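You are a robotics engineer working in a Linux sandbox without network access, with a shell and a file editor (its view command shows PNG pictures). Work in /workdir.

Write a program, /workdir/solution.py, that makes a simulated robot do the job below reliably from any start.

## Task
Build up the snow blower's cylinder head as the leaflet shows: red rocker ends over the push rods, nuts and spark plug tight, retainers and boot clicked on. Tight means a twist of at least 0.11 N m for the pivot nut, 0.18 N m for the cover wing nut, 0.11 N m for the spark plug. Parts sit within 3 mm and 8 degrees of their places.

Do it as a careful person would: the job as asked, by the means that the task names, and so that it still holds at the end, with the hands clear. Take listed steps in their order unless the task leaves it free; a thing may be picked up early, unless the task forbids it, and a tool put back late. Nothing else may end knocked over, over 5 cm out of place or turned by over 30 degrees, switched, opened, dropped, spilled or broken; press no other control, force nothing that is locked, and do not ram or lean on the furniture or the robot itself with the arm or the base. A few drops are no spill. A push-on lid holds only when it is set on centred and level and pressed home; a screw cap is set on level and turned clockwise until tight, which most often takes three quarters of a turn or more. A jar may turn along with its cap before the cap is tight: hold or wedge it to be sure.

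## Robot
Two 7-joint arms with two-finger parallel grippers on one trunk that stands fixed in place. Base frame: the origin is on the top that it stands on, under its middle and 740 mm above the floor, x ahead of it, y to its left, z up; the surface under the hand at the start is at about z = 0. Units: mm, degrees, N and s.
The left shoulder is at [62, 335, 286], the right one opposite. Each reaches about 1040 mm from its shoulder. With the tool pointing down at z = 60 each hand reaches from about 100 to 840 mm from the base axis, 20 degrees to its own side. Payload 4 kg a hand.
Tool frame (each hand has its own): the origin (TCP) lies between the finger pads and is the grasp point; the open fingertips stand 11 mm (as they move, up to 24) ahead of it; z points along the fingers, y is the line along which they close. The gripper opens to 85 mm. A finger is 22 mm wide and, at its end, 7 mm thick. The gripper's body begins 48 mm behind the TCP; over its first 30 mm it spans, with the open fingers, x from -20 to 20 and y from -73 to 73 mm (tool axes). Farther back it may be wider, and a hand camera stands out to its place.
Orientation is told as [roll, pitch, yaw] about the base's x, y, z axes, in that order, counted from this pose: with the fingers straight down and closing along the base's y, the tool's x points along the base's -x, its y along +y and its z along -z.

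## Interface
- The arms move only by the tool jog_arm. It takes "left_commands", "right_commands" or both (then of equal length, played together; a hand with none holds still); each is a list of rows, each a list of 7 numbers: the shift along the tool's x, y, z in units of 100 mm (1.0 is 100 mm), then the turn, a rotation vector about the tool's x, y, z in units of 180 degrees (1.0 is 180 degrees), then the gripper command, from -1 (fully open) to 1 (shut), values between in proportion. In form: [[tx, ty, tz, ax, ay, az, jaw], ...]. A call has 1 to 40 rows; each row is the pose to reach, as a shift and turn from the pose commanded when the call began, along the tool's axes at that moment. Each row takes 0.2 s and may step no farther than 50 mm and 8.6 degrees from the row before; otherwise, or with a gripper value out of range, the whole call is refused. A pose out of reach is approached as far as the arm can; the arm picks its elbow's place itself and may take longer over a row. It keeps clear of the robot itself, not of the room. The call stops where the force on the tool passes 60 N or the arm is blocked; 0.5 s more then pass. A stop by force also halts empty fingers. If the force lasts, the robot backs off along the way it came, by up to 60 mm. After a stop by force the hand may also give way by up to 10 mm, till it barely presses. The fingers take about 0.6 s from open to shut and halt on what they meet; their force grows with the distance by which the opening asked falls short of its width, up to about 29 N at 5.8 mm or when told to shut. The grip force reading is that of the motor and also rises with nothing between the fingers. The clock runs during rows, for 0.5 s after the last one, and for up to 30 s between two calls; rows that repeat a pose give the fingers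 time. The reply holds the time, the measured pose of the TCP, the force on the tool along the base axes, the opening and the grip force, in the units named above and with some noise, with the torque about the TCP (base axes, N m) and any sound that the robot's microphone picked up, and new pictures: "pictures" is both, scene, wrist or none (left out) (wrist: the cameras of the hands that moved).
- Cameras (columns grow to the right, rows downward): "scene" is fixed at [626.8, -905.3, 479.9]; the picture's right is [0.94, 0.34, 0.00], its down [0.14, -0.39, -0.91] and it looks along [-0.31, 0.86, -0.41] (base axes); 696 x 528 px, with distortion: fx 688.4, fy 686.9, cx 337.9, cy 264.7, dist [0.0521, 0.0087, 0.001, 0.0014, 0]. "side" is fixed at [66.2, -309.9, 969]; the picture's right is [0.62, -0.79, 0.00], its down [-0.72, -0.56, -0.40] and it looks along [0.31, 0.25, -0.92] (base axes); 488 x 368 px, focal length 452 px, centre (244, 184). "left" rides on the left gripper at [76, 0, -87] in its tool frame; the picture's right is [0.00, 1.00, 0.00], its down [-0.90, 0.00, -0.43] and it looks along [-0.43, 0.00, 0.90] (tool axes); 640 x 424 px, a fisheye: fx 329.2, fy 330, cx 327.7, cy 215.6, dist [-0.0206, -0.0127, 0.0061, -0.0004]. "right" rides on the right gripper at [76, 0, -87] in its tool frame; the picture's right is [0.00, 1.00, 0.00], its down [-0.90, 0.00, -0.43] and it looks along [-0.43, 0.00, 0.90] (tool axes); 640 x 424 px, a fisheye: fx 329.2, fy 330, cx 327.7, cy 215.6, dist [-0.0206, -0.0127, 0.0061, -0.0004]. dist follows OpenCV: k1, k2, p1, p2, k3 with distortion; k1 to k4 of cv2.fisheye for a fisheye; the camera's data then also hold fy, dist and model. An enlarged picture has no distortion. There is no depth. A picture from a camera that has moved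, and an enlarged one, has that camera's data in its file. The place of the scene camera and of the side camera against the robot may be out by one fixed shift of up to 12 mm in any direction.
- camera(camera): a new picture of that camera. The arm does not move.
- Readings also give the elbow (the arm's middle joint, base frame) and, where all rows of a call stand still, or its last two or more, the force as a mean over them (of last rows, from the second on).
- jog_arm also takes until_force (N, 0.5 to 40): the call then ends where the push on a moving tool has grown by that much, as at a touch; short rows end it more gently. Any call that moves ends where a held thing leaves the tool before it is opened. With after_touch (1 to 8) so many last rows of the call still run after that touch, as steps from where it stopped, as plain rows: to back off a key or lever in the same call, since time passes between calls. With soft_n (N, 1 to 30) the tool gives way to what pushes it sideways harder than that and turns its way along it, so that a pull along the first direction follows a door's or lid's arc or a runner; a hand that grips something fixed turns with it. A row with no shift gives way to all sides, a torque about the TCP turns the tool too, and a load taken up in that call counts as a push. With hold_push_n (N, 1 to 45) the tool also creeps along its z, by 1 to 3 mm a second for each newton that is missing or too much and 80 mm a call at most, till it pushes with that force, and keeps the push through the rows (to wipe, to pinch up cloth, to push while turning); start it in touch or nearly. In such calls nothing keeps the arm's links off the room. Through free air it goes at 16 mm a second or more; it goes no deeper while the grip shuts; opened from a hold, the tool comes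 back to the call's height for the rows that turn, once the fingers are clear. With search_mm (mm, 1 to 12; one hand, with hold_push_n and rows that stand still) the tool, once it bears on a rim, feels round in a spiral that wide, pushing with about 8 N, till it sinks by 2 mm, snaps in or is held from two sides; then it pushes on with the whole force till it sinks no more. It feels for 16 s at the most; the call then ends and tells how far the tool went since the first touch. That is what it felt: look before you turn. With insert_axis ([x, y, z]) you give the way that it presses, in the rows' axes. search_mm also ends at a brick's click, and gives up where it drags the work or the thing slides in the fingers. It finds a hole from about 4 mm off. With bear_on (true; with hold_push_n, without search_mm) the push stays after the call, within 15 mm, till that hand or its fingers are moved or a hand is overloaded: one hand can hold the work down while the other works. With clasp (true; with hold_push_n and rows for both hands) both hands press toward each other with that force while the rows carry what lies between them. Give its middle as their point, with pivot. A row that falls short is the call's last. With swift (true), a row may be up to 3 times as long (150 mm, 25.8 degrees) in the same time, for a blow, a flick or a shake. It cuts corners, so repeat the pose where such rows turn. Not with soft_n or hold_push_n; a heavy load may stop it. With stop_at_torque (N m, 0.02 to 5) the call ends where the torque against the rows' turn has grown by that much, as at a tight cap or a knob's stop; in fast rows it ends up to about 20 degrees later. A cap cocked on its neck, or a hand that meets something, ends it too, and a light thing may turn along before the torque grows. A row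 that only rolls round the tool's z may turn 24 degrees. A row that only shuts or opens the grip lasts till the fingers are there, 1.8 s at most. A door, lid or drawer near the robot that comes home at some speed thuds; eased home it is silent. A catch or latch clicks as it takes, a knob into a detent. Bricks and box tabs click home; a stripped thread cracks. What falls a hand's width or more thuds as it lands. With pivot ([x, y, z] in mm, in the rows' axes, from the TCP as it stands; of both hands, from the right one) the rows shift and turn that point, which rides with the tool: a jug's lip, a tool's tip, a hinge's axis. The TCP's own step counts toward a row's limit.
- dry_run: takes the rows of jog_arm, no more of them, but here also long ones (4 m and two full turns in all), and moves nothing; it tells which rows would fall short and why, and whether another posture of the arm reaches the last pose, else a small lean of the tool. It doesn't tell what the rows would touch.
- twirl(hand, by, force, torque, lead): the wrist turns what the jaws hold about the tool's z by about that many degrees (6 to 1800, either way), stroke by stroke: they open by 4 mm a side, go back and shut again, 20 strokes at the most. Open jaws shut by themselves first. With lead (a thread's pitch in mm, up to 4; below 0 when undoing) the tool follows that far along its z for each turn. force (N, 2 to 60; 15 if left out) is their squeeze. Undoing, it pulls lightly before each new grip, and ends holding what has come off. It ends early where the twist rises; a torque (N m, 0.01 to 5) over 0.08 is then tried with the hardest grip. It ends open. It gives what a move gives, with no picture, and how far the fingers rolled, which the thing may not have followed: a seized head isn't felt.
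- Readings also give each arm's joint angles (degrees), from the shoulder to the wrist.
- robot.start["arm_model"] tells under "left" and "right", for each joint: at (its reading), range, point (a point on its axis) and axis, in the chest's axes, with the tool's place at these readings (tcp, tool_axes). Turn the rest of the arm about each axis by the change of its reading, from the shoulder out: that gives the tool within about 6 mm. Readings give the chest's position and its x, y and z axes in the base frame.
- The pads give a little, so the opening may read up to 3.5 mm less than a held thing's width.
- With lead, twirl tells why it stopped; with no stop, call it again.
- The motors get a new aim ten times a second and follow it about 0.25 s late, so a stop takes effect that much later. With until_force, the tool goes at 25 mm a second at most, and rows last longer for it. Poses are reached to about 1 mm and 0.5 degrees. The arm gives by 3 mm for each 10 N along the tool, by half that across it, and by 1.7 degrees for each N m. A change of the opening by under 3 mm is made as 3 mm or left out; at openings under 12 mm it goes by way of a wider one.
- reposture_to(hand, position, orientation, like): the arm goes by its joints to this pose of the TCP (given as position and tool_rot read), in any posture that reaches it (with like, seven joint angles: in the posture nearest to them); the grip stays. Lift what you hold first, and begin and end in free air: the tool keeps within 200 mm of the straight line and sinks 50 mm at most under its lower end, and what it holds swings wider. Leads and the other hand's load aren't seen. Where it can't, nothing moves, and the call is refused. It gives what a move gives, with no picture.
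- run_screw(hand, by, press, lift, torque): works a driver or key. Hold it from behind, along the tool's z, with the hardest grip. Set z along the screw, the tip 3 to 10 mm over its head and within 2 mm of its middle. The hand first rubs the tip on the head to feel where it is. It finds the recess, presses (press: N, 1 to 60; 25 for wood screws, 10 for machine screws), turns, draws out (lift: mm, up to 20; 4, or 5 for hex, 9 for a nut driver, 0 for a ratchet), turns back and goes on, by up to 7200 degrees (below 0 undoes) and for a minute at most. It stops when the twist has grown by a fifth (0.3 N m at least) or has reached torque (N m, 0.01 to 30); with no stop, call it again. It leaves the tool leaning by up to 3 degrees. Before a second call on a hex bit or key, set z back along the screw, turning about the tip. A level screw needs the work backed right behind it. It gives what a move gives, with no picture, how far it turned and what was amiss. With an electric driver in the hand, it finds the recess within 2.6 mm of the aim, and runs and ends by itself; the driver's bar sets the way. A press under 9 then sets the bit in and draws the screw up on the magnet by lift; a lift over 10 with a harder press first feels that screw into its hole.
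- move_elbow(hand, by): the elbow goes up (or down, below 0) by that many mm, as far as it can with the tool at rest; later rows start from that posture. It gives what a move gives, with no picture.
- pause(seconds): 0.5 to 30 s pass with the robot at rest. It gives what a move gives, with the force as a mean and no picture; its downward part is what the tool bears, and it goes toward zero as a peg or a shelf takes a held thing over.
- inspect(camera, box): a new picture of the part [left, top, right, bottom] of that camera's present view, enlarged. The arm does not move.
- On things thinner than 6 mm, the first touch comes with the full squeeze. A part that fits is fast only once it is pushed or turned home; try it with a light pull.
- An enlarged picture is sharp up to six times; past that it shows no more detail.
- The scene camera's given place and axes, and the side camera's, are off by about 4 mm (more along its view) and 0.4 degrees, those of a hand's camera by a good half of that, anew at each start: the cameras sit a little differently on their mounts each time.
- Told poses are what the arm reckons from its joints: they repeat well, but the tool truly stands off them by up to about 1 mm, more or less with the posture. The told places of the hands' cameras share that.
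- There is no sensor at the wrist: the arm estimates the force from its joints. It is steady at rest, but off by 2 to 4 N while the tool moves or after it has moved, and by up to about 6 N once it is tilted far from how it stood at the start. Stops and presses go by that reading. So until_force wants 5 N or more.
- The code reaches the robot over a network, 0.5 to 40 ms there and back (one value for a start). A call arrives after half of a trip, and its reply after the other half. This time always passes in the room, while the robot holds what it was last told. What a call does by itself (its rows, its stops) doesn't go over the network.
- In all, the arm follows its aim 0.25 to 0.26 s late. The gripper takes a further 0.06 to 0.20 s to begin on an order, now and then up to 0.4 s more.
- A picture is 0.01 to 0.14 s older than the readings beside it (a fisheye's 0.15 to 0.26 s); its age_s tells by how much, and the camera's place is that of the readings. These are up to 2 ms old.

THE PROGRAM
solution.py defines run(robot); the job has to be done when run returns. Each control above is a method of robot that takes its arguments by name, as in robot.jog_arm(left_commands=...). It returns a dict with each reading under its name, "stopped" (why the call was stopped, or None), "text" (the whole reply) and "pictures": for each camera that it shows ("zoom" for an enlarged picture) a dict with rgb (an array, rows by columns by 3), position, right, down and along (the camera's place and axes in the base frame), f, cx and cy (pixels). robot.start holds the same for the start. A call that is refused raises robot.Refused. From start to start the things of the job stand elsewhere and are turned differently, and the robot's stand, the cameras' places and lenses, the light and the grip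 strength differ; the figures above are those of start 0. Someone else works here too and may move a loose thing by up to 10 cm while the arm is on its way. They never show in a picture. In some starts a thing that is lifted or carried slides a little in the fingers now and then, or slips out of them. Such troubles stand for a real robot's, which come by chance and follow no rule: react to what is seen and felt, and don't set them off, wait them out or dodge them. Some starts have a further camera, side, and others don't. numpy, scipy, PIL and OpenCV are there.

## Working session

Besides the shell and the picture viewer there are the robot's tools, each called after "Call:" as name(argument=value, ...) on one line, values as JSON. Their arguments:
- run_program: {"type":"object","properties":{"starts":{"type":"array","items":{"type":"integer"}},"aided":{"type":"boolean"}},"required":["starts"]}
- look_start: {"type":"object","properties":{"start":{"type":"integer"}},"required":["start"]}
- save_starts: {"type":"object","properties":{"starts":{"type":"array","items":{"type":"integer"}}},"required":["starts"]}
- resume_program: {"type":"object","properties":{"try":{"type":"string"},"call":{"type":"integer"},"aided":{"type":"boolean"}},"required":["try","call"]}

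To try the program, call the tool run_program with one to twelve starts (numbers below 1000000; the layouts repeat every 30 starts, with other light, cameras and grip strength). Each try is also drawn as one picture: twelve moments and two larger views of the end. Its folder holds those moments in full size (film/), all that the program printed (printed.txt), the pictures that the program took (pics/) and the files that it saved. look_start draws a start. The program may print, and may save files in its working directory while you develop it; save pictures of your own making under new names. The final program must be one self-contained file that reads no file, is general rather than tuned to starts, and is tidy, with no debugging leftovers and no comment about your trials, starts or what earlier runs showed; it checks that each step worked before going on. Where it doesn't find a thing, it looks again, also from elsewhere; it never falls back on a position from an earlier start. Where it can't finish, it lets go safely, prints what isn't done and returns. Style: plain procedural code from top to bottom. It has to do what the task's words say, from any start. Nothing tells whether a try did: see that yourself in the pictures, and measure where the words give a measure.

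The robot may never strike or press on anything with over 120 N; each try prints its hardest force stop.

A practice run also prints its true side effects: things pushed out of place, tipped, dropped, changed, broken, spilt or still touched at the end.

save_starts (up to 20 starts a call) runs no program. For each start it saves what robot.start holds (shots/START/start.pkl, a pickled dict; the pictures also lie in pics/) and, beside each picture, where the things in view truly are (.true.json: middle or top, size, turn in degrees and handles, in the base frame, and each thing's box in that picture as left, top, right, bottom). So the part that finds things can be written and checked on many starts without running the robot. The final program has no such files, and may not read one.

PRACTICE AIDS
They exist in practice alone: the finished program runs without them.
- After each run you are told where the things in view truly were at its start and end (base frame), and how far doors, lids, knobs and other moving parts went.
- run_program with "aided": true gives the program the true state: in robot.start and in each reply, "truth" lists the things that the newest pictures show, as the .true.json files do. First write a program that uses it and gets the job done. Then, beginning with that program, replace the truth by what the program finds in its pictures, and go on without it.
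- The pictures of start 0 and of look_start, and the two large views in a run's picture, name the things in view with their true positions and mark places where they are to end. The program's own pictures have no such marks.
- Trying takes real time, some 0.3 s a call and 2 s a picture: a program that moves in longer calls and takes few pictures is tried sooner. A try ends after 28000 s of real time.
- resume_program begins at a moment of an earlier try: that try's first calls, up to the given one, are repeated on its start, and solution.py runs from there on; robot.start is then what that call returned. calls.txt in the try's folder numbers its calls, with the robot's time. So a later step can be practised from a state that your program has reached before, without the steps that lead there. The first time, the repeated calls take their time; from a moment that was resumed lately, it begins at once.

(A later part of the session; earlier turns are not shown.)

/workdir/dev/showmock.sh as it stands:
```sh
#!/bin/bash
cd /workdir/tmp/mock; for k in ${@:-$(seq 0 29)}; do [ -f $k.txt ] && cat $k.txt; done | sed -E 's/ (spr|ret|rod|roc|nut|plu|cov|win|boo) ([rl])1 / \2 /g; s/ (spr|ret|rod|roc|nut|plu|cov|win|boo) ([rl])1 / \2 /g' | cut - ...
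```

Call:
run_program(starts=[154,163,166,171,172,150,152,153,159,160,164,167])

```text
start 154: the simulator could not run this start; take another

start 163: the program ran to its end; ended at 2933 s after 1171 calls; force stops 0; side effects: none; picture: runs/030_start163/film.png
truly, at the start (base frame, mm): cylinder head middle [283.0, -99.0, 72.0], turned -45.0 degrees; valve spring middle [65.0, 79.0, 23.0], turned 128.0 degrees; push rod middle [117.0, 180.0, 45.0], turned -45.0 degrees; rocker arm middle [130.0, 119.0, 19.0], turned -45.0 degrees; valve spring middle [104.0, -42.0, 10.0], turned -45.0 degrees; push rod middle [230.0, 67.0, 45.0], turned -45.0 degrees; rocker arm middle [168.0, 81.0, 19.0], turned -45.0 degrees; valve cover middle [494.0, -331.0, 52.0], turned -7.0 degrees; spring retainer middle [-7.0, 68.0, 4.0], turned -177.0 degrees; pivot nut middle [73.0, 136.0, 19.0], turned -45.0 degrees; spring retainer middle [178.0, -21.0, 11.0], turned 60.0 degrees; pivot nut middle [280.0, 70.0, 8.0], turned 89.0 degrees; cover wing nut middle [409.0, -260.0, 21.0], turned 82.0 degrees; spark plug middle [431.0, -128.0, 14.0], turned 109.0 degrees; plug boot middle [448.0, -221.0, 22.0], turned -106.0 degrees; parts board middle [470.0, -258.0, 12.0], turned -45.0 degrees
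truly, at the end (base frame, mm): cylinder head middle [283.0, -99.0, 72.0], turned -45.0 degrees; valve spring middle [262.0, -120.0, 63.0], turned 117.0 degrees; push rod middle [322.0, -310.0, 33.0], turned -75.0 degrees; rocker arm middle [130.0, 119.0, 19.0], turned -45.0 degrees; valve spring middle [228.0, -86.0, 63.0], turned -165.0 degrees; push rod middle [304.0, -78.0, 53.0], turned -64.0 degrees; rocker arm middle [168.0, 80.0, 19.0], turned -45.0 degrees; valve cover middle [494.0, -331.0, 52.0], turned -7.0 degrees; spring retainer middle [228.0, -86.0, 78.0], turned -175.0 degrees; pivot nut middle [73.0, 136.0, 19.0], turned -45.0 degrees; spring retainer middle [262.0, -120.0, 78.0], turned -139.0 degrees; pivot nut middle [280.0, 70.0, 8.0], turned 89.0 degrees; cover wing nut middle [409.0, -260.0, 21.0], turned 82.0 degrees; spark plug middle [431.0, -128.0, 14.0], turned 109.0 degrees; plug boot middle [448.0, -221.0, 22.0], turned -106.0 degrees; parts board middle [131.0, 81.0, 16.0], turned -45.0 degrees
Traceback (most recent call last):
  File "solution.py", line 2664, in run
    else: _run(robot)
          ~~~~^^^^^^^
  File "solution.py", line 2590, in run
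    trouble = do_step(kind, place)
  File "solution.py", line 2653, in do_step
    return _do_step(kind,place)
  File "solution.py", line 2567, in do_step
    return fit_part(kind, place)
  File "solution.py", line 2532, in fit_part
    name, plan = next_move(kind, place)
                 ~~~~~~~~~^^^^^^^^^^^^^
  File "solution.py", line 2505, in next_move
    search_for([kind])
    ~~~~~~~~~~^^^^^^^^
  File "solution.py", line 1617, in search_for
    search_head(kinds)
    ~~~~~~~~~~~^^^^^^^
  File "solution.py", line 1583, in search_head
    views = look_at(state["hand"], middle + 60 * Z, 115, 280, 3, list(things), state.get("head seen from", ()))
  File "solution.py", line 891, in look_at
    travel(hand, T, opening=OPEN)
    ~~~~~~^^^^^^^^^^^^^^^^^^^^^^^
  File "solution.py", line 726, in travel
    go(hand, path, goal, load)
    ~~^^^^^^^^^^^^^^^^^^^^^^^^
  File "solution.py", line 717, in go
    if not (path and drive(hand, path, load)):
                     ~~~~~^^^^^^^^^^^^^^^^^^
  File "solution.py", line 690, in drive
    return can_follow(hand, path, posture(hand)) and arrive(hand, path)
                                                     ~~~~~~^^^^^^^^^^^^
  File "solution.py", line 668, in arrive
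    there = follow(hand, path + path[-1:])
  File "solution.py", line 560, in follow
    reply = control("jog_arm", **{hand + "_commands": rows_for(hand, part)}, **options)
  File "solution.py", line 2628, in control
    if time.time()-DBG['t0']>5600: raise RuntimeError('dev time cap')
                                   ^^^^^^^^^^^^^^^^^^^^^^^^^^^^^^^^^^
RuntimeError: dev time cap
real 5602 cpu 482 views 429 troubles 10

start 166: the program ran to its end; ended at 1664 s after 779 calls; force stops 0; side effects: none; picture: runs/030_start166/film.png
truly, at the start (base frame, mm): cylinder head middle [284.0, -211.0, 72.0], turned -137.0 degrees; valve spring middle [135.0, -70.0, 11.0], turned -116.0 degrees; push rod middle [187.0, 110.0, 45.0], turned -45.0 degrees; rocker arm middle [244.0, 85.0, 19.0], turned 46.0 degrees; valve spring middle [177.0, -52.0, 23.0], turned -45.0 degrees; push rod middle [301.0, -4.0, 45.0], turned -45.0 degrees; rocker arm middle [239.0, 10.0, 19.0], turned -45.0 degrees; valve cover middle [559.0, -342.0, 52.0], turned 138.0 degrees; spring retainer middle [101.0, 23.0, 16.0], turned -45.0 degrees; pivot nut middle [181.0, 146.0, 7.0], turned 36.0 degrees; spring retainer middle [233.0, -89.0, 16.0], turned -177.0 degrees; pivot nut middle [328.0, -17.0, 7.0], turned -82.0 degrees; cover wing nut middle [480.0, -303.0, 21.0], turned -151.0 degrees; spark plug middle [503.0, -258.0, 22.0], turned -90.0 degrees; plug boot middle [477.0, -420.0, 10.0], turned 179.0 degrees; leaflet middle [634.0, -100.0, 133.0], turned -49.0 degrees
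truly, at the end (base frame, mm): cylinder head middle [284.0, -211.0, 72.0], turned -137.0 degrees; valve spring middle [264.0, -189.0, 63.0], turned -178.0 degrees; push rod middle [305.0, -233.0, 53.0], turned -164.0 degrees; rocker arm middle [320.0, -178.0, 93.0], turned -138.0 degrees; valve spring middle [299.0, -156.0, 63.0], turned -11.0 degrees; push rod middle [340.0, -200.0, 53.0], turned -79.0 degrees; rocker arm middle [285.0, -211.0, 93.0], turned -137.0 degrees; valve cover middle [301.0, -194.0, 92.0], turned -137.0 degrees; spring retainer middle [299.0, -156.0, 78.0], turned -109.0 degrees; pivot nut middle [319.0, -178.0, 104.0], turned -95.0 degrees; spring retainer middle [264.0, -189.0, 78.0], turned 162.0 degrees; pivot nut middle [284.0, -211.0, 104.0], turned -25.0 degrees; cover wing nut middle [302.0, -194.0, 140.0], turned 175.0 degrees; spark plug middle [236.0, -255.0, 74.0], turned 177.0 degrees; plug boot middle [236.0, -255.0, 94.0], turned 147.0 degrees; parts board middle [202.0, 10.0, 16.0], turned -45.0 degrees
The cylinder head is built up.
real 4200 cpu 205 views 177 troubles 0

start 171: the program ran to its end; ended at 1797 s after 854 calls; force stops 0; side effects: none; picture: runs/030_start171/film.png
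truly, at the start (base frame, mm): cylinder head middle [375.0, -116.0, 72.0], turned -121.0 degrees; valve spring middle [144.0, -80.0, 11.0], turned 10.0 degrees; push rod middle [187.0, 110.0, 45.0], turned -45.0 degrees; rocker arm middle [213.0, 159.0, 5.0], turned 56.0 degrees; valve spring middle [110.0, -48.0, 11.0], turned 156.0 degrees; push rod middle [301.0, -4.0, 45.0], turned -45.0 degrees; rocker arm middle [264.0, 20.0, 19.0], turned 163.0 degrees; valve cover middle [573.0, -348.0, 52.0], turned 41.0 degrees; spring retainer middle [165.0, 71.0, 16.0], turned -158.0 degrees; pivot nut middle [113.0, 92.0, 8.0], turned -131.0 degrees; spring retainer middle [204.0, -103.0, 16.0], turned 97.0 degrees; pivot nut middle [90.0, 21.0, 19.0], turned -143.0 degrees; cover wing nut middle [508.0, -438.0, 10.0], turned -99.0 degrees; spark plug middle [507.0, -263.0, 22.0], turned 8.0 degrees; plug boot middle [471.0, -414.0, 10.0], turned -67.0 degrees; parts board middle [541.0, -329.0, 12.0], turned -45.0 degrees
truly, at the end (base frame, mm): cylinder head middle [375.0, -116.0, 72.0], turned -121.0 degrees; valve spring middle [350.0, -101.0, 63.0], turned -39.0 degrees; push rod middle [400.0, -131.0, 53.0], turned -148.0 degrees; rocker arm middle [399.0, -75.0, 93.0], turned -121.0 degrees; valve spring middle [374.0, -60.0, 63.0], turned 85.0 degrees; push rod middle [426.0, -89.0, 53.0], turned -120.0 degrees; rocker arm middle [375.0, -116.0, 93.0], turned -122.0 degrees; valve cover middle [388.0, -95.0, 92.0], turned 59.0 degrees; spring retainer middle [374.0, -59.0, 78.0], turned 115.0 degrees; pivot nut middle [400.0, -74.0, 104.0], turned -53.0 degrees; spring retainer middle [349.0, -100.0, 78.0], turned 24.0 degrees; pivot nut middle [375.0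, -116.0, 104.0], turned -111.0 degrees; cover wing nut middle [387.0, -95.0, 140.0], turned -90.0 degrees; spark plug middle [341.0, -172.0, 74.0], turned -46.0 degrees; plug boot middle [341.0, -172.0, 94.0], turned -54.0 degrees; parts board middle [541.0, -329.0, 12.0], turned -45.0 degrees
The cylinder head is built up.
real 4466 cpu 236 views 195 troubles 0

start 172: the program ran to its end; ended at 2229 s after 1021 calls; force stops 0; side effects: none; picture: runs/030_start172/film.png
truly, at the start (base frame, mm): cylinder head middle [385.0, -305.0, 72.0], turned 29.0 degrees; valve spring middle [139.0, -156.0, 23.0], turned -45.0 degrees; push rod middle [187.0, -32.0, 45.0], turned -45.0 degrees; rocker arm middle [61.0, -119.0, 7.0], turned -146.0 degrees; valve spring middle [140.0, -214.0, 11.0], turned 162.0 degrees; push rod middle [301.0, -145.0, 45.0], turned -45.0 degrees; rocker arm middle [197.0, -87.0, 19.0], turned -50.0 degrees; valve cover middle [601.0, -511.0, 52.0], turned 89.0 degrees; spring retainer middle [146.0, -71.0, 16.0], turned 110.0 degrees; pivot nut middle [284.0, -79.0, 8.0], turned -40.0 degrees; spring retainer middle [334.0, -131.0, 10.0], turned -143.0 degrees; pivot nut middle [232.0, -117.0, 19.0], turned 3.0 degrees; cover wing nut middle [507.0, -432.0, 21.0], turned 65.0 degrees; spark plug middle [544.0, -597.0, 22.0], turned -150.0 degrees; plug boot middle [496.0, -562.0, 16.0], turned -106.0 degrees; parts board middle [541.0, -470.0, 12.0], turned -45.0 degrees
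truly, at the end (base frame, mm): cylinder head middle [385.0, -306.0, 72.0], turned 29.0 degrees; valve spring middle [400.0, -332.0, 63.0], turned -112.0 degrees; push rod middle [370.0, -279.0, 53.0], turned -178.0 degrees; rocker arm middle [344.0, -330.0, 93.0], turned 28.0 degrees; valve spring middle [358.0, -356.0, 63.0], turned -104.0 degrees; push rod middle [330.0, -304.0, 53.0], turned -127.0 degrees; rocker arm middle [385.0, -305.0, 93.0], turned 28.0 degrees; valve cover middle [365.0, -318.0, 92.0], turned 29.0 degrees; spring retainer middle [400.0, -332.0, 78.0], turned -9.0 degrees; pivot nut middle [343.0, -330.0, 104.0], turned -102.0 degrees; spring retainer middle [358.0, -356.0, 78.0], turned -151.0 degrees; pivot nut middle [385.0, -306.0, 104.0], turned -42.0 degrees; cover wing nut middle [364.0, -318.0, 140.0], turned 66.0 degrees; spark plug middle [443.0, -274.0, 74.0], turned 15.0 degrees; plug boot middle [443.0, -274.0, 94.0], turned 150.0 degrees; parts board middle [541.0, -470.0, 12.0], turned -45.0 degrees
The cylinder head is built up.
real 5091 cpu 259 views 231 troubles 3

start 150: the program ran to its end; ended at 1790 s after 843 calls; force stops 0; side effects: none; picture: runs/030_start150/film.png
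truly, at the start (base frame, mm): cylinder head middle [354.0, -170.0, 72.0], turned -45.0 degrees; valve spring middle [139.0, -81.0, 11.0], turned -70.0 degrees; push rod middle [187.0, 110.0, 45.0], turned -45.0 degrees; rocker arm middle [182.0, 60.0, 19.0], turned 59.0 degrees; valve spring middle [183.0, -112.0, 11.0], turned 39.0 degrees; push rod middle [301.0, -4.0, 45.0], turned -45.0 degrees; rocker arm middle [289.0, 56.0, 15.0], turned -103.0 degrees; valve cover middle [522.0, -390.0, 52.0], turned -99.0 degrees; spring retainer middle [81.0, 17.0, 16.0], turned 26.0 degrees; pivot nut middle [167.0, 132.0, 7.0], turned -173.0 degrees; spring retainer middle [214.0, -90.0, 16.0], turned -45.0 degrees; pivot nut middle [263.0, 1.0, 19.0], turned -141.0 degrees; cover wing nut middle [414.0, -341.0, 9.0], turned 160.0 degrees; spark plug middle [543.0, -194.0, 14.0], turned 15.0 degrees; plug boot middle [495.0, -258.0, 22.0], turned 58.0 degrees; leaflet middle [602.0, -58.0, 133.0], turned -45.0 degrees
truly, at the end (base frame, mm): cylinder head middle [354.0, -170.0, 72.0], turned -45.0 degrees; valve spring middle [332.0, -190.0, 63.0], turned -54.0 degrees; push rod middle [375.0, -149.0, 53.0], turned -106.0 degrees; rocker arm middle [353.0, -170.0, 93.0], turned -46.0 degrees; valve spring middle [299.0, -157.0, 63.0], turned -166.0 degrees; push rod middle [341.0, -115.0, 53.0], turned -111.0 degrees; rocker arm middle [320.0, -135.0, 93.0], turned -46.0 degrees; valve cover middle [337.0, -153.0, 92.0], turned -45.0 degrees; spring retainer middle [298.0, -157.0, 78.0], turned -63.0 degrees; pivot nut middle [320.0, -136.0, 104.0], turned -14.0 degrees; spring retainer middle [332.0, -191.0, 78.0], turned -77.0 degrees; pivot nut middle [354.0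, -170.0, 104.0], turned 169.0 degrees; cover wing nut middle [337.0, -153.0, 140.0], turned 84.0 degrees; spark plug middle [400.0, -216.0, 74.0], turned -75.0 degrees; plug boot middle [400.0, -216.0, 94.0], turned 109.0 degrees; parts board middle [541.0, -329.0, 12.0], turned -45.0 degrees
The cylinder head is built up.
real 4460 cpu 225 views 190 troubles 0

start 152: the program ran to its end; ended at 1882 s after 907 calls; force stops 0; side effects: none; picture: runs/030_start152/film.png
truly, at the start (base frame, mm): cylinder head middle [441.0, -149.0, 72.0], turned -135.0 degrees; valve spring middle [107.0, -40.0, 11.0], turned -72.0 degrees; push rod middle [187.0, 110.0, 45.0], turned -45.0 degrees; rocker arm middle [201.0, 48.0, 19.0], turned -45.0 degrees; valve spring middle [221.0, -82.0, 23.0], turned 56.0 degrees; push rod middle [301.0, -4.0, 45.0], turned -45.0 degrees; rocker arm middle [292.0, 54.0, 16.0], turned 173.0 degrees; valve cover middle [582.0, -368.0, 52.0], turned -43.0 degrees; spring retainer middle [234.0, -2.0, 16.0], turned -128.0 degrees; pivot nut middle [168.0, 90.0, 19.0], turned -49.0 degrees; spring retainer middle [205.0, -129.0, 4.0], turned 26.0 degrees; pivot nut middle [293.0, -35.0, 19.0], turned 129.0 degrees; cover wing nut middle [525.0, -299.0, 21.0], turned -156.0 degrees; spark plug middle [564.0, -203.0, 9.0], turned 74.0 degrees; plug boot middle [431.0, -449.0, 10.0], turned -137.0 degrees; parts board middle [547.0, -335.0, 12.0], turned -43.0 degrees
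truly, at the end (base frame, mm): cylinder head middle [440.0, -149.0, 72.0], turned -135.0 degrees; valve spring middle [419.0, -128.0, 63.0], turned 24.0 degrees; push rod middle [462.0, -170.0, 53.0], turned 15.0 degrees; rocker arm middle [441.0, -149.0, 93.0], turned -135.0 degrees; valve spring middle [453.0, -93.0, 63.0], turned 101.0 degrees; push rod middle [496.0, -136.0, 53.0], turned -50.0 degrees; rocker arm middle [474.0, -115.0, 93.0], turned -136.0 degrees; valve cover middle [458.0, -132.0, 92.0], turned 46.0 degrees; spring retainer middle [419.0, -128.0, 78.0], turned 88.0 degrees; pivot nut middle [474.0, -115.0, 104.0], turned -94.0 degrees; spring retainer middle [453.0, -94.0, 78.0], turned 86.0 degrees; pivot nut middle [440.0, -149.0, 104.0], turned 112.0 degrees; cover wing nut middle [457.0, -132.0, 140.0], turned -86.0 degrees; spark plug middle [394.0, -196.0, 74.0], turned 75.0 degrees; plug boot middle [394.0, -196.0, 94.0], turned 37.0 degrees; parts board middle [547.0, -335.0, 12.0], turned -43.0 degrees
The cylinder head is built up.
real 4597 cpu 219 views 190 troubles 3

start 153: the program ran to its end; ended at 1801 s after 881 calls; force stops 0; side effects: none; picture: runs/030_start153/film.png
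truly, at the start (base frame, mm): cylinder head middle [398.0, -135.0, 72.0], turned -151.0 degrees; valve spring middle [153.0, -88.0, 11.0], turned 108.0 degrees; push rod middle [187.0, 110.0, 45.0], turned -45.0 degrees; rocker arm middle [109.0, 69.0, 16.0], turned 96.0 degrees; valve spring middle [117.0, -42.0, 11.0], turned -125.0 degrees; push rod middle [301.0, -4.0, 45.0], turned -45.0 degrees; rocker arm middle [263.0, 6.0, 19.0], turned 130.0 degrees; valve cover middle [575.0, -363.0, 52.0], turned -45.0 degrees; spring retainer middle [257.0, 54.0, 16.0], turned -39.0 degrees; pivot nut middle [237.0, 109.0, 8.0], turned 144.0 degrees; spring retainer middle [214.0, -90.0, 16.0], turned -45.0 degrees; pivot nut middle [257.0, -47.0, 19.0], turned -45.0 degrees; cover wing nut middle [481.0, -403.0, 9.0], turned 119.0 degrees; spark plug middle [530.0, -198.0, 22.0], turned -12.0 degrees; plug boot middle [501.0, -311.0, 22.0], turned -131.0 degrees; leaflet middle [636.0, -43.0, 133.0], turned -45.0 degrees
truly, at the end (base frame, mm): cylinder head middle [398.0, -135.0, 72.0], turned -151.0 degrees; valve spring middle [384.0, -108.0, 63.0], turned 30.0 degrees; push rod middle [412.0, -161.0, 53.0], turned -12.0 degrees; rocker arm middle [441.0, -111.0, 93.0], turned -152.0 degrees; valve spring middle [425.0, -85.0, 63.0], turned -106.0 degrees; push rod middle [455.0, -137.0, 53.0], turned -148.0 degrees; rocker arm middle [398.0, -135.0, 93.0], turned -152.0 degrees; valve cover middle [419.0, -122.0, 92.0], turned 29.0 degrees; spring retainer middle [384.0, -108.0, 78.0], turned -130.0 degrees; pivot nut middle [440.0, -111.0, 104.0], turned 177.0 degrees; spring retainer middle [426.0, -85.0, 78.0], turned -16.0 degrees; pivot nut middle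 [398.0, -135.0, 104.0], turned -43.0 degrees; cover wing nut middle [419.0, -123.0, 140.0], turned 77.0 degrees; spark plug middle [341.0, -166.0, 74.0], turned -46.0 degrees; plug boot middle [341.0, -166.0, 94.0], turned 116.0 degrees; parts board middle [541.0, -329.0, 12.0], turned -45.0 degrees
The cylinder head is built up.
real 4559 cpu 214 views 193 troubles 1

start 159: the program ran to its end; ended at 1678 s after 812 calls; force stops 0; side effects: none; picture: runs/030_start159/film.png
truly, at the start (base frame, mm): cylinder head middle [336.0, -183.0, 72.0], turned -46.0 degrees; valve spring middle [139.0, -78.0, 11.0], turned -171.0 degrees; push rod middle [187.0, 110.0, 45.0], turned -45.0 degrees; rocker arm middle [201.0, 48.0, 19.0], turned -45.0 degrees; valve spring middle [177.0, -52.0, 23.0], turned -45.0 degrees; push rod middle [301.0, -4.0, 45.0], turned -45.0 degrees; rocker arm middle [239.0, 10.0, 19.0], turned -45.0 degrees; valve cover middle [549.0, -385.0, 52.0], turned -127.0 degrees; spring retainer middle [97.0, 6.0, 16.0], turned -51.0 degrees; pivot nut middle [136.0, 74.0, 19.0], turned -85.0 degrees; spring retainer middle [214.0, -90.0, 16.0], turned -45.0 degrees; pivot nut middle [257.0, -47.0, 19.0], turned -45.0 degrees; cover wing nut middle [450.0, -323.0, 21.0], turned -45.0 degrees; spark plug middle [467.0, -235.0, 22.0], turned -55.0 degrees; plug boot middle [432.0, -369.0, 10.0], turned -123.0 degrees; parts board middle [541.0, -329.0, 12.0], turned -45.0 degrees
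truly, at the end (base frame, mm): cylinder head middle [336.0, -183.0, 72.0], turned -46.0 degrees; valve spring middle [314.0, -203.0, 63.0], turned -171.0 degrees; push rod middle [358.0, -162.0, 53.0], turned -92.0 degrees; rocker arm middle [303.0, -148.0, 93.0], turned -47.0 degrees; valve spring middle [281.0, -169.0, 63.0], turned -100.0 degrees; push rod middle [324.0, -127.0, 53.0], turned -67.0 degrees; rocker arm middle [337.0, -183.0, 93.0], turned -47.0 degrees; valve cover middle [319.0, -165.0, 92.0], turned -46.0 degrees; spring retainer middle [281.0, -169.0, 78.0], turned -20.0 degrees; pivot nut middle [336.0, -183.0, 104.0], turned 108.0 degrees; spring retainer middle [314.0, -204.0, 78.0], turned -48.0 degrees; pivot nut middle [302.0, -148.0, 104.0], turned 155.0 degrees; cover wing nut middle [319.0, -166.0, 140.0], turned -83.0 degrees; spark plug middle [382.0, -230.0, 74.0], turned -73.0 degrees; plug boot middle [382.0, -230.0, 94.0], turned -112.0 degrees; parts board middle [541.0, -329.0, 12.0], turned -45.0 degrees
The cylinder head is built up.
real 4340 cpu 199 views 184 troubles 2

start 160: the program ran to its end; ended at 2316 s after 1129 calls; force stops 0; side effects: none; picture: runs/030_start160/film.png
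truly, at the start (base frame, mm): cylinder head middle [303.0, -58.0, 72.0], turned 40.0 degrees; valve spring middle [105.0, -35.0, 11.0], turned 115.0 degrees; push rod middle [117.0, 180.0, 45.0], turned -45.0 degrees; rocker arm middle [92.0, 209.0, 7.0], turned -19.0 degrees; valve spring middle [80.0, 76.0, 23.0], turned -115.0 degrees; push rod middle [230.0, 67.0, 45.0], turned -45.0 degrees; rocker arm middle [168.0, 81.0, 19.0], turned -45.0 degrees; valve cover middle [500.0, -326.0, 52.0], turned -9.0 degrees; spring retainer middle [118.0, 125.0, 16.0], turned -74.0 degrees; pivot nut middle [73.0, 136.0, 19.0], turned -45.0 degrees; spring retainer middle [158.0, 151.0, 16.0], turned 78.0 degrees; pivot nut middle [225.0, 21.0, 8.0], turned 45.0 degrees; cover wing nut middle [358.0, -281.0, 14.0], turned 60.0 degrees; spark plug middle [355.0, -181.0, 9.0], turned 111.0 degrees; plug boot middle [444.0, -234.0, 22.0], turned -105.0 degrees; parts board middle [470.0, -258.0, 12.0], turned -45.0 degrees
truly, at the end (base frame, mm): cylinder head middle [303.0, -60.0, 72.0], turned 39.0 degrees; valve spring middle [284.0, -113.0, 63.0], turned 101.0 degrees; push rod middle [284.0, -37.0, 53.0], turned -66.0 degrees; rocker arm middle [266.0, -91.0, 93.0], turned 37.0 degrees; valve spring middle [322.0, -84.0, 63.0], turned 144.0 degrees; push rod middle [247.0, -67.0, 53.0], turned 11.0 degrees; rocker arm middle [302.0, -60.0, 93.0], turned 39.0 degrees; valve cover middle [285.0, -75.0, 92.0], turned 39.0 degrees; spring retainer middle [284.0, -114.0, 78.0], turned -49.0 degrees; pivot nut middle [303.0, -60.0, 104.0], turned -109.0 degrees; spring retainer middle [322.0, -84.0, 78.0], turned -92.0 degrees; pivot nut middle [266.0, -90.0, 104.0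], turned 168.0 degrees; cover wing nut middle [284.0, -75.0, 140.0], turned -57.0 degrees; spark plug middle [354.0, -19.0, 74.0], turned -123.0 degrees; plug boot middle [354.0, -19.0, 94.0], turned -47.0 degrees; parts board middle [470.0, -258.0, 12.0], turned -45.0 degrees
The cylinder head is built up.
real 5356 cpu 264 views 219 troubles 3

start 164: the program ran to its end; ended at 1797 s after 886 calls; force stops 0; side effects: none; picture: runs/030_start164/film.png
truly, at the start (base frame, mm): cylinder head middle [267.0, -99.0, 72.0], turned -41.0 degrees; valve spring middle [113.0, 42.0, 23.0], turned -158.0 degrees; push rod middle [117.0, 180.0, 45.0], turned -45.0 degrees; rocker arm middle [130.0, 119.0, 19.0], turned -45.0 degrees; valve spring middle [89.0, 11.0, 23.0], turned 111.0 degrees; push rod middle [230.0, 67.0, 45.0], turned -45.0 degrees; rocker arm middle [168.0, 81.0, 19.0], turned -45.0 degrees; valve cover middle [410.0, -352.0, 48.0], turned -142.0 degrees; spring retainer middle [30.0, 94.0, 16.0], turned -45.0 degrees; pivot nut middle [91.0, 153.0, 19.0], turned -112.0 degrees; spring retainer middle [237.0, 108.0, 10.0], turned 98.0 degrees; pivot nut middle [202.0, 55.0, 19.0], turned 97.0 degrees; cover wing nut middle [380.0, -252.0, 21.0], turned -45.0 degrees; spark plug middle [468.0, -102.0, 9.0], turned 6.0 degrees; plug boot middle [422.0, -210.0, 32.0], turned -45.0 degrees; parts board middle [470.0, -258.0, 12.0], turned -45.0 degrees
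truly, at the end (base frame, mm): cylinder head middle [267.0, -99.0, 72.0], turned -41.0 degrees; valve spring middle [247.0, -121.0, 63.0], turned -144.0 degrees; push rod middle [286.0, -75.0, 53.0], turned -73.0 degrees; rocker arm middle [268.0, -98.0, 93.0], turned -41.0 degrees; valve spring middle [211.0, -90.0, 63.0], turned 151.0 degrees; push rod middle [250.0, -44.0, 53.0], turned -66.0 degrees; rocker arm middle [231.0, -67.0, 93.0], turned -41.0 degrees; valve cover middle [248.0, -83.0, 92.0], turned 139.0 degrees; spring retainer middle [247.0, -121.0, 78.0], turned -88.0 degrees; pivot nut middle [230.0, -67.0, 104.0], turned -64.0 degrees; spring retainer middle [211.0, -90.0, 78.0], turned -158.0 degrees; pivot nut middle [267.0, -99.0, 104.0], turned -11.0 degrees; cover wing nut middle [248.0, -83.0, 140.0], turned -78.0 degrees; spark plug middle [317.0, -142.0, 74.0], turned 79.0 degrees; plug boot middle [317.0, -142.0, 94.0], turned 23.0 degrees; parts board middle [470.0, -258.0, 12.0], turned -45.0 degrees
The cylinder head is built up.
real 4492 cpu 227 views 199 troubles 2

start 167: the program ran to its end; ended at 1810 s after 844 calls; force stops 0; side effects: none; picture: runs/030_start167/film.png
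truly, at the start (base frame, mm): cylinder head middle [210.0, -31.0, 72.0], turned 5.0 degrees; valve spring middle [228.0, 257.0, 23.0], turned 27.0 degrees; push rod middle [360.0, 295.0, 45.0], turned -90.0 degrees; rocker arm middle [326.0, 242.0, 19.0], turned -90.0 degrees; valve spring middle [192.0, 197.0, 10.0], turned -93.0 degrees; push rod middle [360.0, 135.0, 45.0], turned -90.0 degrees; rocker arm middle [377.0, 203.0, 19.0], turned -94.0 degrees; valve cover middle [300.0, -313.0, 52.0], turned -90.0 degrees; spring retainer middle [251.0, 324.0, 10.0], turned 140.0 degrees; pivot nut middle [298.0, 295.0, 19.0], turned -90.0 degrees; spring retainer middle [238.0, 135.0, 16.0], turned -90.0 degrees; pivot nut middle [335.0, 102.0, 8.0], turned 180.0 degrees; cover wing nut middle [222.0, -208.0, 21.0], turned -40.0 degrees; spark plug middle [299.0, -169.0, 22.0], turned -99.0 degrees; plug boot middle [189.0, -276.0, 10.0], turned -158.0 degrees; leaflet middle [533.0, -158.0, 133.0], turned -97.0 degrees
truly, at the end (base frame, mm): cylinder head middle [210.0, -31.0, 72.0], turned 5.0 degrees; valve spring middle [165.0, -65.0, 63.0], turned -25.0 degrees; push rod middle [208.0, -1.0, 53.0], turned -110.0 degrees; rocker arm middle [210.0, -31.0, 93.0], turned 4.0 degrees; valve spring middle [212.0, -61.0, 63.0], turned 27.0 degrees; push rod middle [160.0, -6.0, 53.0], turned -132.0 degrees; rocker arm middle [162.0, -36.0, 93.0], turned 4.0 degrees; valve cover middle [187.0, -34.0, 92.0], turned 5.0 degrees; spring retainer middle [165.0, -65.0, 78.0], turned -43.0 degrees; pivot nut middle [210.0, -31.0, 104.0], turned -178.0 degrees; spring retainer middle [212.0, -61.0, 78.0], turned -63.0 degrees; pivot nut middle [162.0, -36.0, 104.0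], turned -116.0 degrees; cover wing nut middle [186.0, -33.0, 140.0], turned -20.0 degrees; spark plug middle [276.0, -26.0, 74.0], turned 50.0 degrees; plug boot middle [276.0, -26.0, 94.0], turned -36.0 degrees; parts board middle [300.0, -265.0, 12.0], turned -90.0 degrees
The cylinder head is built up.
real 4366 cpu 211 views 187 troubles 0
```

```bash
cd /workdir; for s in 163 172 152 153 159 160 164; do echo "== $s"; grep -E "TROUBLE|SHUNNED|SWING|leant|thud|left the tool|^PUSH|=====STEP" runs/030_start$s/log.txt | sed -E 's/^(#[0-9]+) .*(heard: [a-z]+|left the tool|leant on).*/\1 \2/; s/=====STEP ([0-9]+) .* t ([0-9]+).*/[\1@\2]/' | cut -c1-150 | tr '\n' ' '; echo; done; dev/showmock.sh | grep -E "TIMEOUT|!!|Error|\{'" | cut -c1-300
```

```text
== 163
[0@77] [1@119] [2@217] [3@289] PUSH retainer 2 ('right', array([ 0.5 , -0.71, -0.5 ,  2.62, -0.87, -0.41, -0.29, 72.66,  0.  ,  0.57, -0.82, 32.44]), array([-33.88, 135.88,  32.44]) TROUBLE the retainer did not click on TROUBLE the retainer is not seen where it should be under the hand TROUBLE the retainer is not where it was seen [4@775] TROUBLE the rod has slid too far in the fingers TROUBLE the rod is not where it was seen [5@1182] SWING right [  99.  -10.   24.  131.   47.   71. -117.] [  4.  20.   0.  77.  -0.  84. -44.] TROUBLE no rod was found TROUBLE the rod is not where it was seen TROUBLE the rod is not where it was seen TROUBLE the rod is not where it was seen TROUBLE the rod is not where it was seen 
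== 172
[0@89] [1@181] [2@286] [3@329] [4@398] [5@444] [6@477] [7@511] [8@673] [9@1045] [10@1367] #675 left the tool TROUBLE the right hand was stopped on its way [11@1838] [12@1892] [13@2100] TROUBLE the boot is not seen where it should be under the hand TROUBLE the boot is not where it was seen 
== 152
[0@74] #49 left the tool TROUBLE the right hand was stopped on its way [1@160] [2@191] [3@236] [4@294] [5@327] SWING left [ 52.  64.   8.  20.  -8. 105.  -5.] [ 52.  30.   0.  88.  -3.  74. -11.] [6@363] #233 left the tool TROUBLE the left hand was stopped on its way [7@472] [8@506] [9@877] [10@1242] #645 left the tool TROUBLE the right hand was stopped on its way [11@1522] [12@1561] [13@1778] 
== 153
[0@77] [1@117] [2@149] [3@194] [4@242] [5@275] [6@310] [7@346] #231 left the tool TROUBLE the right hand was stopped on its way [8@475] [9@842] [10@1161] [11@1386] [12@1430] [13@1666] 
== 159
[0@85] [1@124] [2@159] [3@198] [4@239] [5@274] [6@309] [7@340] [8@372] TROUBLE the nut is not seen where it should be under the hand [9@752] TROUBLE the nut is not where it was seen [10@1064] [11@1285] [12@1330] [13@1552] 
== 160
[0@76] [1@114] [2@147] [3@194] [4@233] [5@266] [6@299] [7@333] [8@464] [9@860] TROUBLE the nut does not get tight [10@1434] SWING left [ 72.  22.  -4. 113.  99.   9. -85.] [  83.   27.   10.  116.  158.   10. -147.] SWING left [ 114.   43.   76.   98.   94.  -48. -175.] [ 57.  39.   7.  81. -59.  53. -83.] TROUBLE it found no way there; nothing moved SWING left [ 114.   44.   77.   98.   93.  -50. -175.] [ 62.  32.   4.  95. -64.  29.  24.] #861 leant on #862 leant on #867 leant on #868 leant on #871 leant on #873 leant on #874 leant on #877 leant on #878 leant on #879 leant on #882 leant on #884 leant on #885 leant on #890 leant on #891 leant on #894 leant on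 #896 leant on #897 leant on #900 leant on #901 leant on TROUBLE the left hand was stopped on its way #915 leant on #916 leant on #919 leant on #920 leant on [11@1917] [12@1970] [13@2226] 
== 164
[0@77] #49 left the tool TROUBLE the spring was not picked up [1@153] [2@218] [3@257] [4@329] [5@365] [6@398] #264 left the tool TROUBLE the right hand was stopped on its way [7@606] [8@687] [9@955] [10@1208] SWING right [  6.  58.  -5.  40.  -3. 118. -11.] [-13.  50.  -0.  65. -36. 104. 137.] [11@1493] [12@1531] [13@1740] 
6  spr l2>r1 l ret l2>r1>r3>r2>r1(30s)~ l rod r1(52s) r r r nut r1[84] nut r2>r1[80] plu r3>r2>r1[296](22s) r win r1[296] r t 1067 pics 178 unw 15 elbow 226 {'wall left arrive<drive<go<trav': 226}
17 TIMEOUT
18  l spr l2>r1 l ret l2>r1 r r r r nut l1[84] nut l2>r1[80] plu r2>r1[296] r win r1[296] boo r3>l2>r1(397s) t 1014 pics 164 unw 10 elbow 269 {'wall left arrive<drive<go<trav': 269}
19 TIMEOUT
22 TIMEOUT
```

```bash
cd /workdir; awk '/=====STEP 5/{f=1} f' runs/030_start163/log.txt | grep -v -E "^#[0-9]+ (jog_arm|reposture_to|inspect)|^reposture" | cut -c1-210 | head -70
```

```text
=====STEP 5 rod t 1182.4 real 2996
rod in holder 0.0
rod in holder 0.0
board 0.65 [-0.22  0.17  0.    0.    0.   -0.2 ]
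rod in holder 0.33
rod in holder 0.21
board 0.61 [0.49 0.94 0.   0.   0.   0.17]
rod in holder 0.0
rod in holder 0.0
alike rod [0.43]
site [ 463.21 -168.96] 15.0 []
alike rod [0.21]
site [ 642.21 -436.96] 14.0 []
on head rod [0.2  0.19 0.19 0.2  0.24 0.2  0.2  0.2  0.18 0.21 0.23 0.13 0.16 0.13 0.16 0.33 0.1  0.37 0.36 0.33 0.32 0.28 0.27]
rod in holder 0.0
rod in holder 0.0
board 0.66 [ 0.31 -0.59  0.    0.    0.   -0.08]
rod in holder 0.2
rod in holder 0.44
board 0.65 [-0.85 -0.54  0.    0.    0.   -0.17]
rod in holder 0.0
rod in holder 0.0
alike rod [0.34]
site [ 611.21 -388.96] 61.0 []
alike rod [0.44]
site [ 465.21 -160.96] 17.0 []
on head rod [0.15 0.2  0.13 0.19 0.16 0.14 0.17 0.13 0.19 0.2  0.15 0.19 0.12 0.15 0.16 0.22 0.11 0.26 0.24 0.24 0.24 0.22 0.2 ]
rod in holder 0.0
rod in holder 0.0
board 0.66 [-0.97 -0.63  0.    0.    0.    0.1 ]
rod in holder 0.25
rod in holder 0.26
on head rod [0.29 0.15 0.16 0.21 0.13 0.21 0.16 0.16 0.17 0.08 0.17 0.27 0.15 0.17 0.16 0.14 0.08 0.19 0.29 0.29 0.28 0.29 0.26]
rod in holder 0.0
rod in holder 0.12
alike rod [0.5  0.47 0.48 0.5  0.49 0.49 0.46]
site [ -15.66 -346.27] 47.0 []
alike rod [0.21]
site [  57.34 -410.27] 25.0 []
site [ 164.34 -348.27] 8.0 []
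rod in holder 0.0
rod in holder 0.0
alike rod [0.43 0.43 0.44 0.44 0.44 0.44 0.43]
site [ 227.53 -557.07] 43.0 []
alike rod [0.35]
site [ 559.53 -587.07] 13.0 []
alike rod [0.34]
site [ 560.53 -431.07] 15.0 []
site [ 456.53 -550.07] 10.0 []
rod in holder 0.0
rod in holder 0.0
alike rod [0.46 0.45 0.46 0.46 0.46 0.46 0.46]
site [-137.35 -191.55] 62.0 []
alike rod [0.24]
site [-183.35  110.45] 18.0 []
alike rod [0.37]
site [-121.35   73.45] 18.0 []
site [ 137.65 -219.55] 7.0 []
site [ -46.35 -158.55] 9.0 []
site [-135.35 -111.55] 8.0 []
rod in holder 0.0
rod in holder 0.0
alike rod [0.45]
site [ 462.88 -172.6 ] 12.0 []
rod in holder 0.39
rod in holder 0.05
rod in holder 0.14
rod in holder 0.36
board 0.66 [0.93 0.65 0.   0.   0.   0.02]
rod in holder 0.27
```

```bash
cd /workdir; cat tmp/lg.sh; awk '/=====STEP 4/{f=1} /=====STEP 5/{f=0} f' runs/030_start163/log.txt | sed -E 's/jog_arm (left|right) \{.(left|right)_commands.: ([0-9]+)/\1 \3/; s/ T \[[^]]*\]//; s/ q \[[^]]*\]//' | cut -c1-200 | head -64; awk '/=====STEP 5/{f=1} f' runs/030_start163/log.txt | grep -E "^found|^examine|^forget|TROUBLE" | cut -c1-150
```

```text
#!/bin/bash
# compact log: only notes and calls with remarks
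grep -v "inspect -> " $1/log.txt | awk '!/^#/ || /\[\x27/' | sed -E "s/ q \[[^]]*\]//; s/ T \[[^]]*\]//; s/ r \[[^]]*\]//" | cut -c1-${2:-230}
=====STEP 4 rod t 775.2 real 2404
#333 right 5} t 779.1 p [202.4, -29.3, 185.1] r [-2.2, 2.5, -120.3] F [1.2, -0.6, 0.8] g 36.0 0.1 
reposture right [ 17.  20. -57. 118.  20.  49. -25.] [ 63.  11.   0. 120.  -3.  47.  -1.]
#334 reposture_to right {'position': [202.4, -29.3, 185.1], 'like': [62.73924517126708, 10.970285931197026, 0.0, 119.76437124817126, -2.837738637275093, 46.68736588850638, -1.0908520602199587], 'orien
#335 right 9} t 785.1 p [122.4, 140.5, 154.8] r [0.1, 14.0, -79.9] F [1.1, -0.8, 0.5] g 36.0 0.1 
#336 right 1} t 786.4 p [122.5, 140.3, 154.9] r [0.1, 14.0, -80.0] F [1.3, -0.9, 0.3] g 85.2 0.2 
#337 inspect -> v091 4 rod
#338 right 19} t 791.4 p [129.1, 174.7, 161.3] r [0.0, -12.3, 160.3] F [0.6, -0.6, -0.8] g 85.2 0.0 
#339 inspect -> v092 4 rod
alike rod [0.78]
examine rod 1 0.78 (array([117.06, 180.21,  45.23]), array([ 0., -0.,  1.]))
PLAN rod 1 ('right', 1, array([-0.5 ,  0.87,  0.  ,  0.  ,  0.87,  0.5 ,  0.  ,  0.  ,  0.  ,  0.  , -1.  , 37.94]), 4.0, 4.0)
#340 right 20} t 801.0 p [116.5, 179.8, 128.1] r [0.2, 0.0, -104.1] F [0.1, 0.0, 0.8] g 18.4 0.1 
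#341 inspect -> v093 4 rod
standoff 0.59 [-0.21 -0.17  0.09  0.08  0.    0.05]
#342 right 3} t 802.7 p [117.0, 180.5, 95.5] r [-0.2, -0.2, -104.6] F [1.4, 0.2, 1.0] g 18.4 0.0 
#343 right 4, 'until_force': 9} t 804.2 p [117.2, 180.0, 82.9] r [0.3, 0.0, -104.1] F [1.4, 0.1, -0.2] g 18.4 0.1 
#344 right 1} t 805.3 p [117.1, 180.0, 82.8] r [0.2, 0.3, -104.0] F [0.7, 0.1, 1.8] g 6.0 32.0 
gap 6.0 6
#345 right 3, 'until_force': 16} t 806.6 p [116.8, 180.1, 95.4] r [-0.1, 0.1, -104.3] F [-0.2, 0.1, -0.1] g 6.0 31.5 
#346 right 4} t 808.1 p [116.7, 179.6, 128.6] r [0.0, 0.1, -104.4] F [0.4, 0.4, -0.6] g 6.0 32.0 
#347 right 10} t 811.5 p [304.8, -77.2, 241.3] r [0.1, -0.2, -134.8] F [-0.5, -0.1, 0.9] g 6.0 32.2 
#348 inspect -> v094 4 rod
head 0.55 [ 0.19 -0.69  0.    0.    0.   -0.01]
#349 right 7} t 814.8 p [304.4, -77.9, 135.4] r [0.1, -0.2, -134.8] F [1.3, -0.1, 0.9] g 6.0 32.0 
#350 inspect -> v095 4 rod
in hand 0.57 [ -8.26   0.9    1.62  -0.4  -11.97  -0.12]
#351 inspect -> v096 4 rod
head 0.59 [-0.25  0.21  0.    0.    0.   -0.1 ]
line up -3.4 11.9
TROUBLE the rod has slid too far in the fingers
#352 right 3} t 817.5 p [304.5, -77.8, 135.5] r [0.1, -0.2, -134.8] F [1.3, 0.0, 0.9] g 6.0 31.9 
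#353 right 3} t 819.0 p [304.6, -77.4, 185.2] r [0.1, -0.2, -134.8] F [-0.7, 0.1, 0.1] g 6.0 31.9 
#354 right 11} t 822.4 p [321.6, -310.4, 110.5] r [-0.1, 0.3, -135.0] F [0.4, 0.8, 0.6] g 6.0 32.1 
#355 inspect -> v097 4 rod
in hand 0.59 [-7.2   0.08  0.4  -0.12 -9.93 -0.19]
#356 right 3} t 824.4 p [321.8, -311.1, 76.2] r [0.0, -0.4, -134.9] F [0.1, -0.2, 0.9] g 6.0 31.9 
#357 right 4, 'until_force': 6} t 825.9 p [322.5, -310.1, 71.2] r [0.0, -0.4, -134.9] F [0.2, -0.5, 1.3] g 6.0 31.8 
#358 right 1} t 827.1 p [322.5, -310.1, 71.2] r [0.0, -0.4, -134.4] F [0.7, 0.6, 0.9] g 22.8 0.0 
#359 right 4} t 828.6 p [321.8, -310.0, 121.0] r [0.1, -0.3, -134.4] F [-0.1, 0.2, -0.8] g 22.8 0.1 
#360 right 5} t 830.6 p [319.1, -310.9, 149.0] r [0.2, -12.2, -120.3] F [0.4, 0.5, 0.6] g 22.8 0.0 
#361 right 1} t 832.1 p [319.0, -310.9, 148.9] r [0.2, -12.2, -120.3] F [0.1, 0.7, 0.9] g 85.2 0.0 
#362 inspect -> v098 4 rod
#363 right 16} t 836.5 p [321.4, -330.3, 149.0] r [-0.2, -12.0, 140.0] F [1.0, 0.3, 0.0] g 85.2 0.1 
#364 inspect -> v099 4 rod
alike rod [0.34]
examine rod 1 0.34 (array([ 315.26, -323.07,   33.18]), array([ 0., -0.,  1.]))
forget rod 1 [ 312.05 -321.97   32.78]
TROUBLE the rod is not where it was seen
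#365 right 3} t 838.2 p [321.5, -330.3, 149.1] r [-0.2, -12.0, 140.1] F [1.0, 0.3, 0.0] g 85.2 0.0 
#366 right 3} t 839.6 p [321.1, -329.9, 185.4] r [-0.3, -11.9, 140.1] F [0.4, -1.3, -0.6] g 85.2 0.1 
#367 right 4} t 841.5 p [334.3, -339.9, 252.3] r [-0.1, -0.1, 139.9] F [-0.4, 0.4, -0.5] g 85.2 0.0 
#368 inspect -> v100 4 rod
#369 right 19} t 846.5 p [325.0, -245.7, 239.8] r [-0.2, -12.1, -99.9] F [0.5, 0.1, 0.2] g 85.2 0.1 
#370 inspect -> v101 4 rod
rod in holder 0.0
rod in holder 0.0
#371 right 11} t 850.4 p [173.0, 117.0, 337.4] r [0.1, -0.2, -140.0] F [0.5, -1.0, 0.1] g 85.2 0.1 
#372 inspect -> v102 4 rod
#373 right 26} t 856.9 p [89.1, 45.3, 336.9] r [0.2, -0.3, 39.8] F [1.1, 0.8, 1.7] g 85.2 0.0 
#374 inspect -> v103 4 rod
board 0.68 [0.45 0.37 0.   0.   0.   0.03]
rod in holder 0.26
rod in holder 0.72
TROUBLE no rod was found
found rod 1 [ 472.96 -174.79   33.23] [ 0. -0.  1.]
examine rod 1 0.28 (array([ 474.2 , -175.03,   33.13]), array([0., 0., 1.]))
forget rod 1 [ 472.96 -174.79   33.23]
TROUBLE the rod is not where it was seen
found rod 1 [228.32  65.45  45.09] [-0.   -0.01  1.  ]
examine rod 1 0.3 (array([229.84,  66.58,  45.09]), array([0., 0., 1.]))
forget rod 1 [228.32  65.45  45.09]
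TROUBLE the rod is not where it was seen
found rod 1 [ 472.44 -175.3    33.22] [-0.  0.  1.]
examine rod 1 0.41 (array([ 474.79, -172.55,   33.16]), array([-0.,  0.,  1.]))
forget rod 1 [ 472.44 -175.3    33.22]
TROUBLE the rod is not where it was seen
forget cover 1 [ 493.98 -330.56   49.93]
found cover 1 [ 494.23 -330.85   50.67] [-0.  0.  1.]
found rod 1 [230.    67.54  45.  ] [-0. -0.  1.]
examine rod 1 0.31 (array([229.77,  66.81,  44.98]), array([0., 0., 1.]))
forget rod 1 [230.    67.54  45.  ]
TROUBLE the rod is not where it was seen
forget cover 1 [ 494.23 -330.85   50.67]
found cover 1 [ 494.04 -330.61   51.16] [0. 0. 1.]
```

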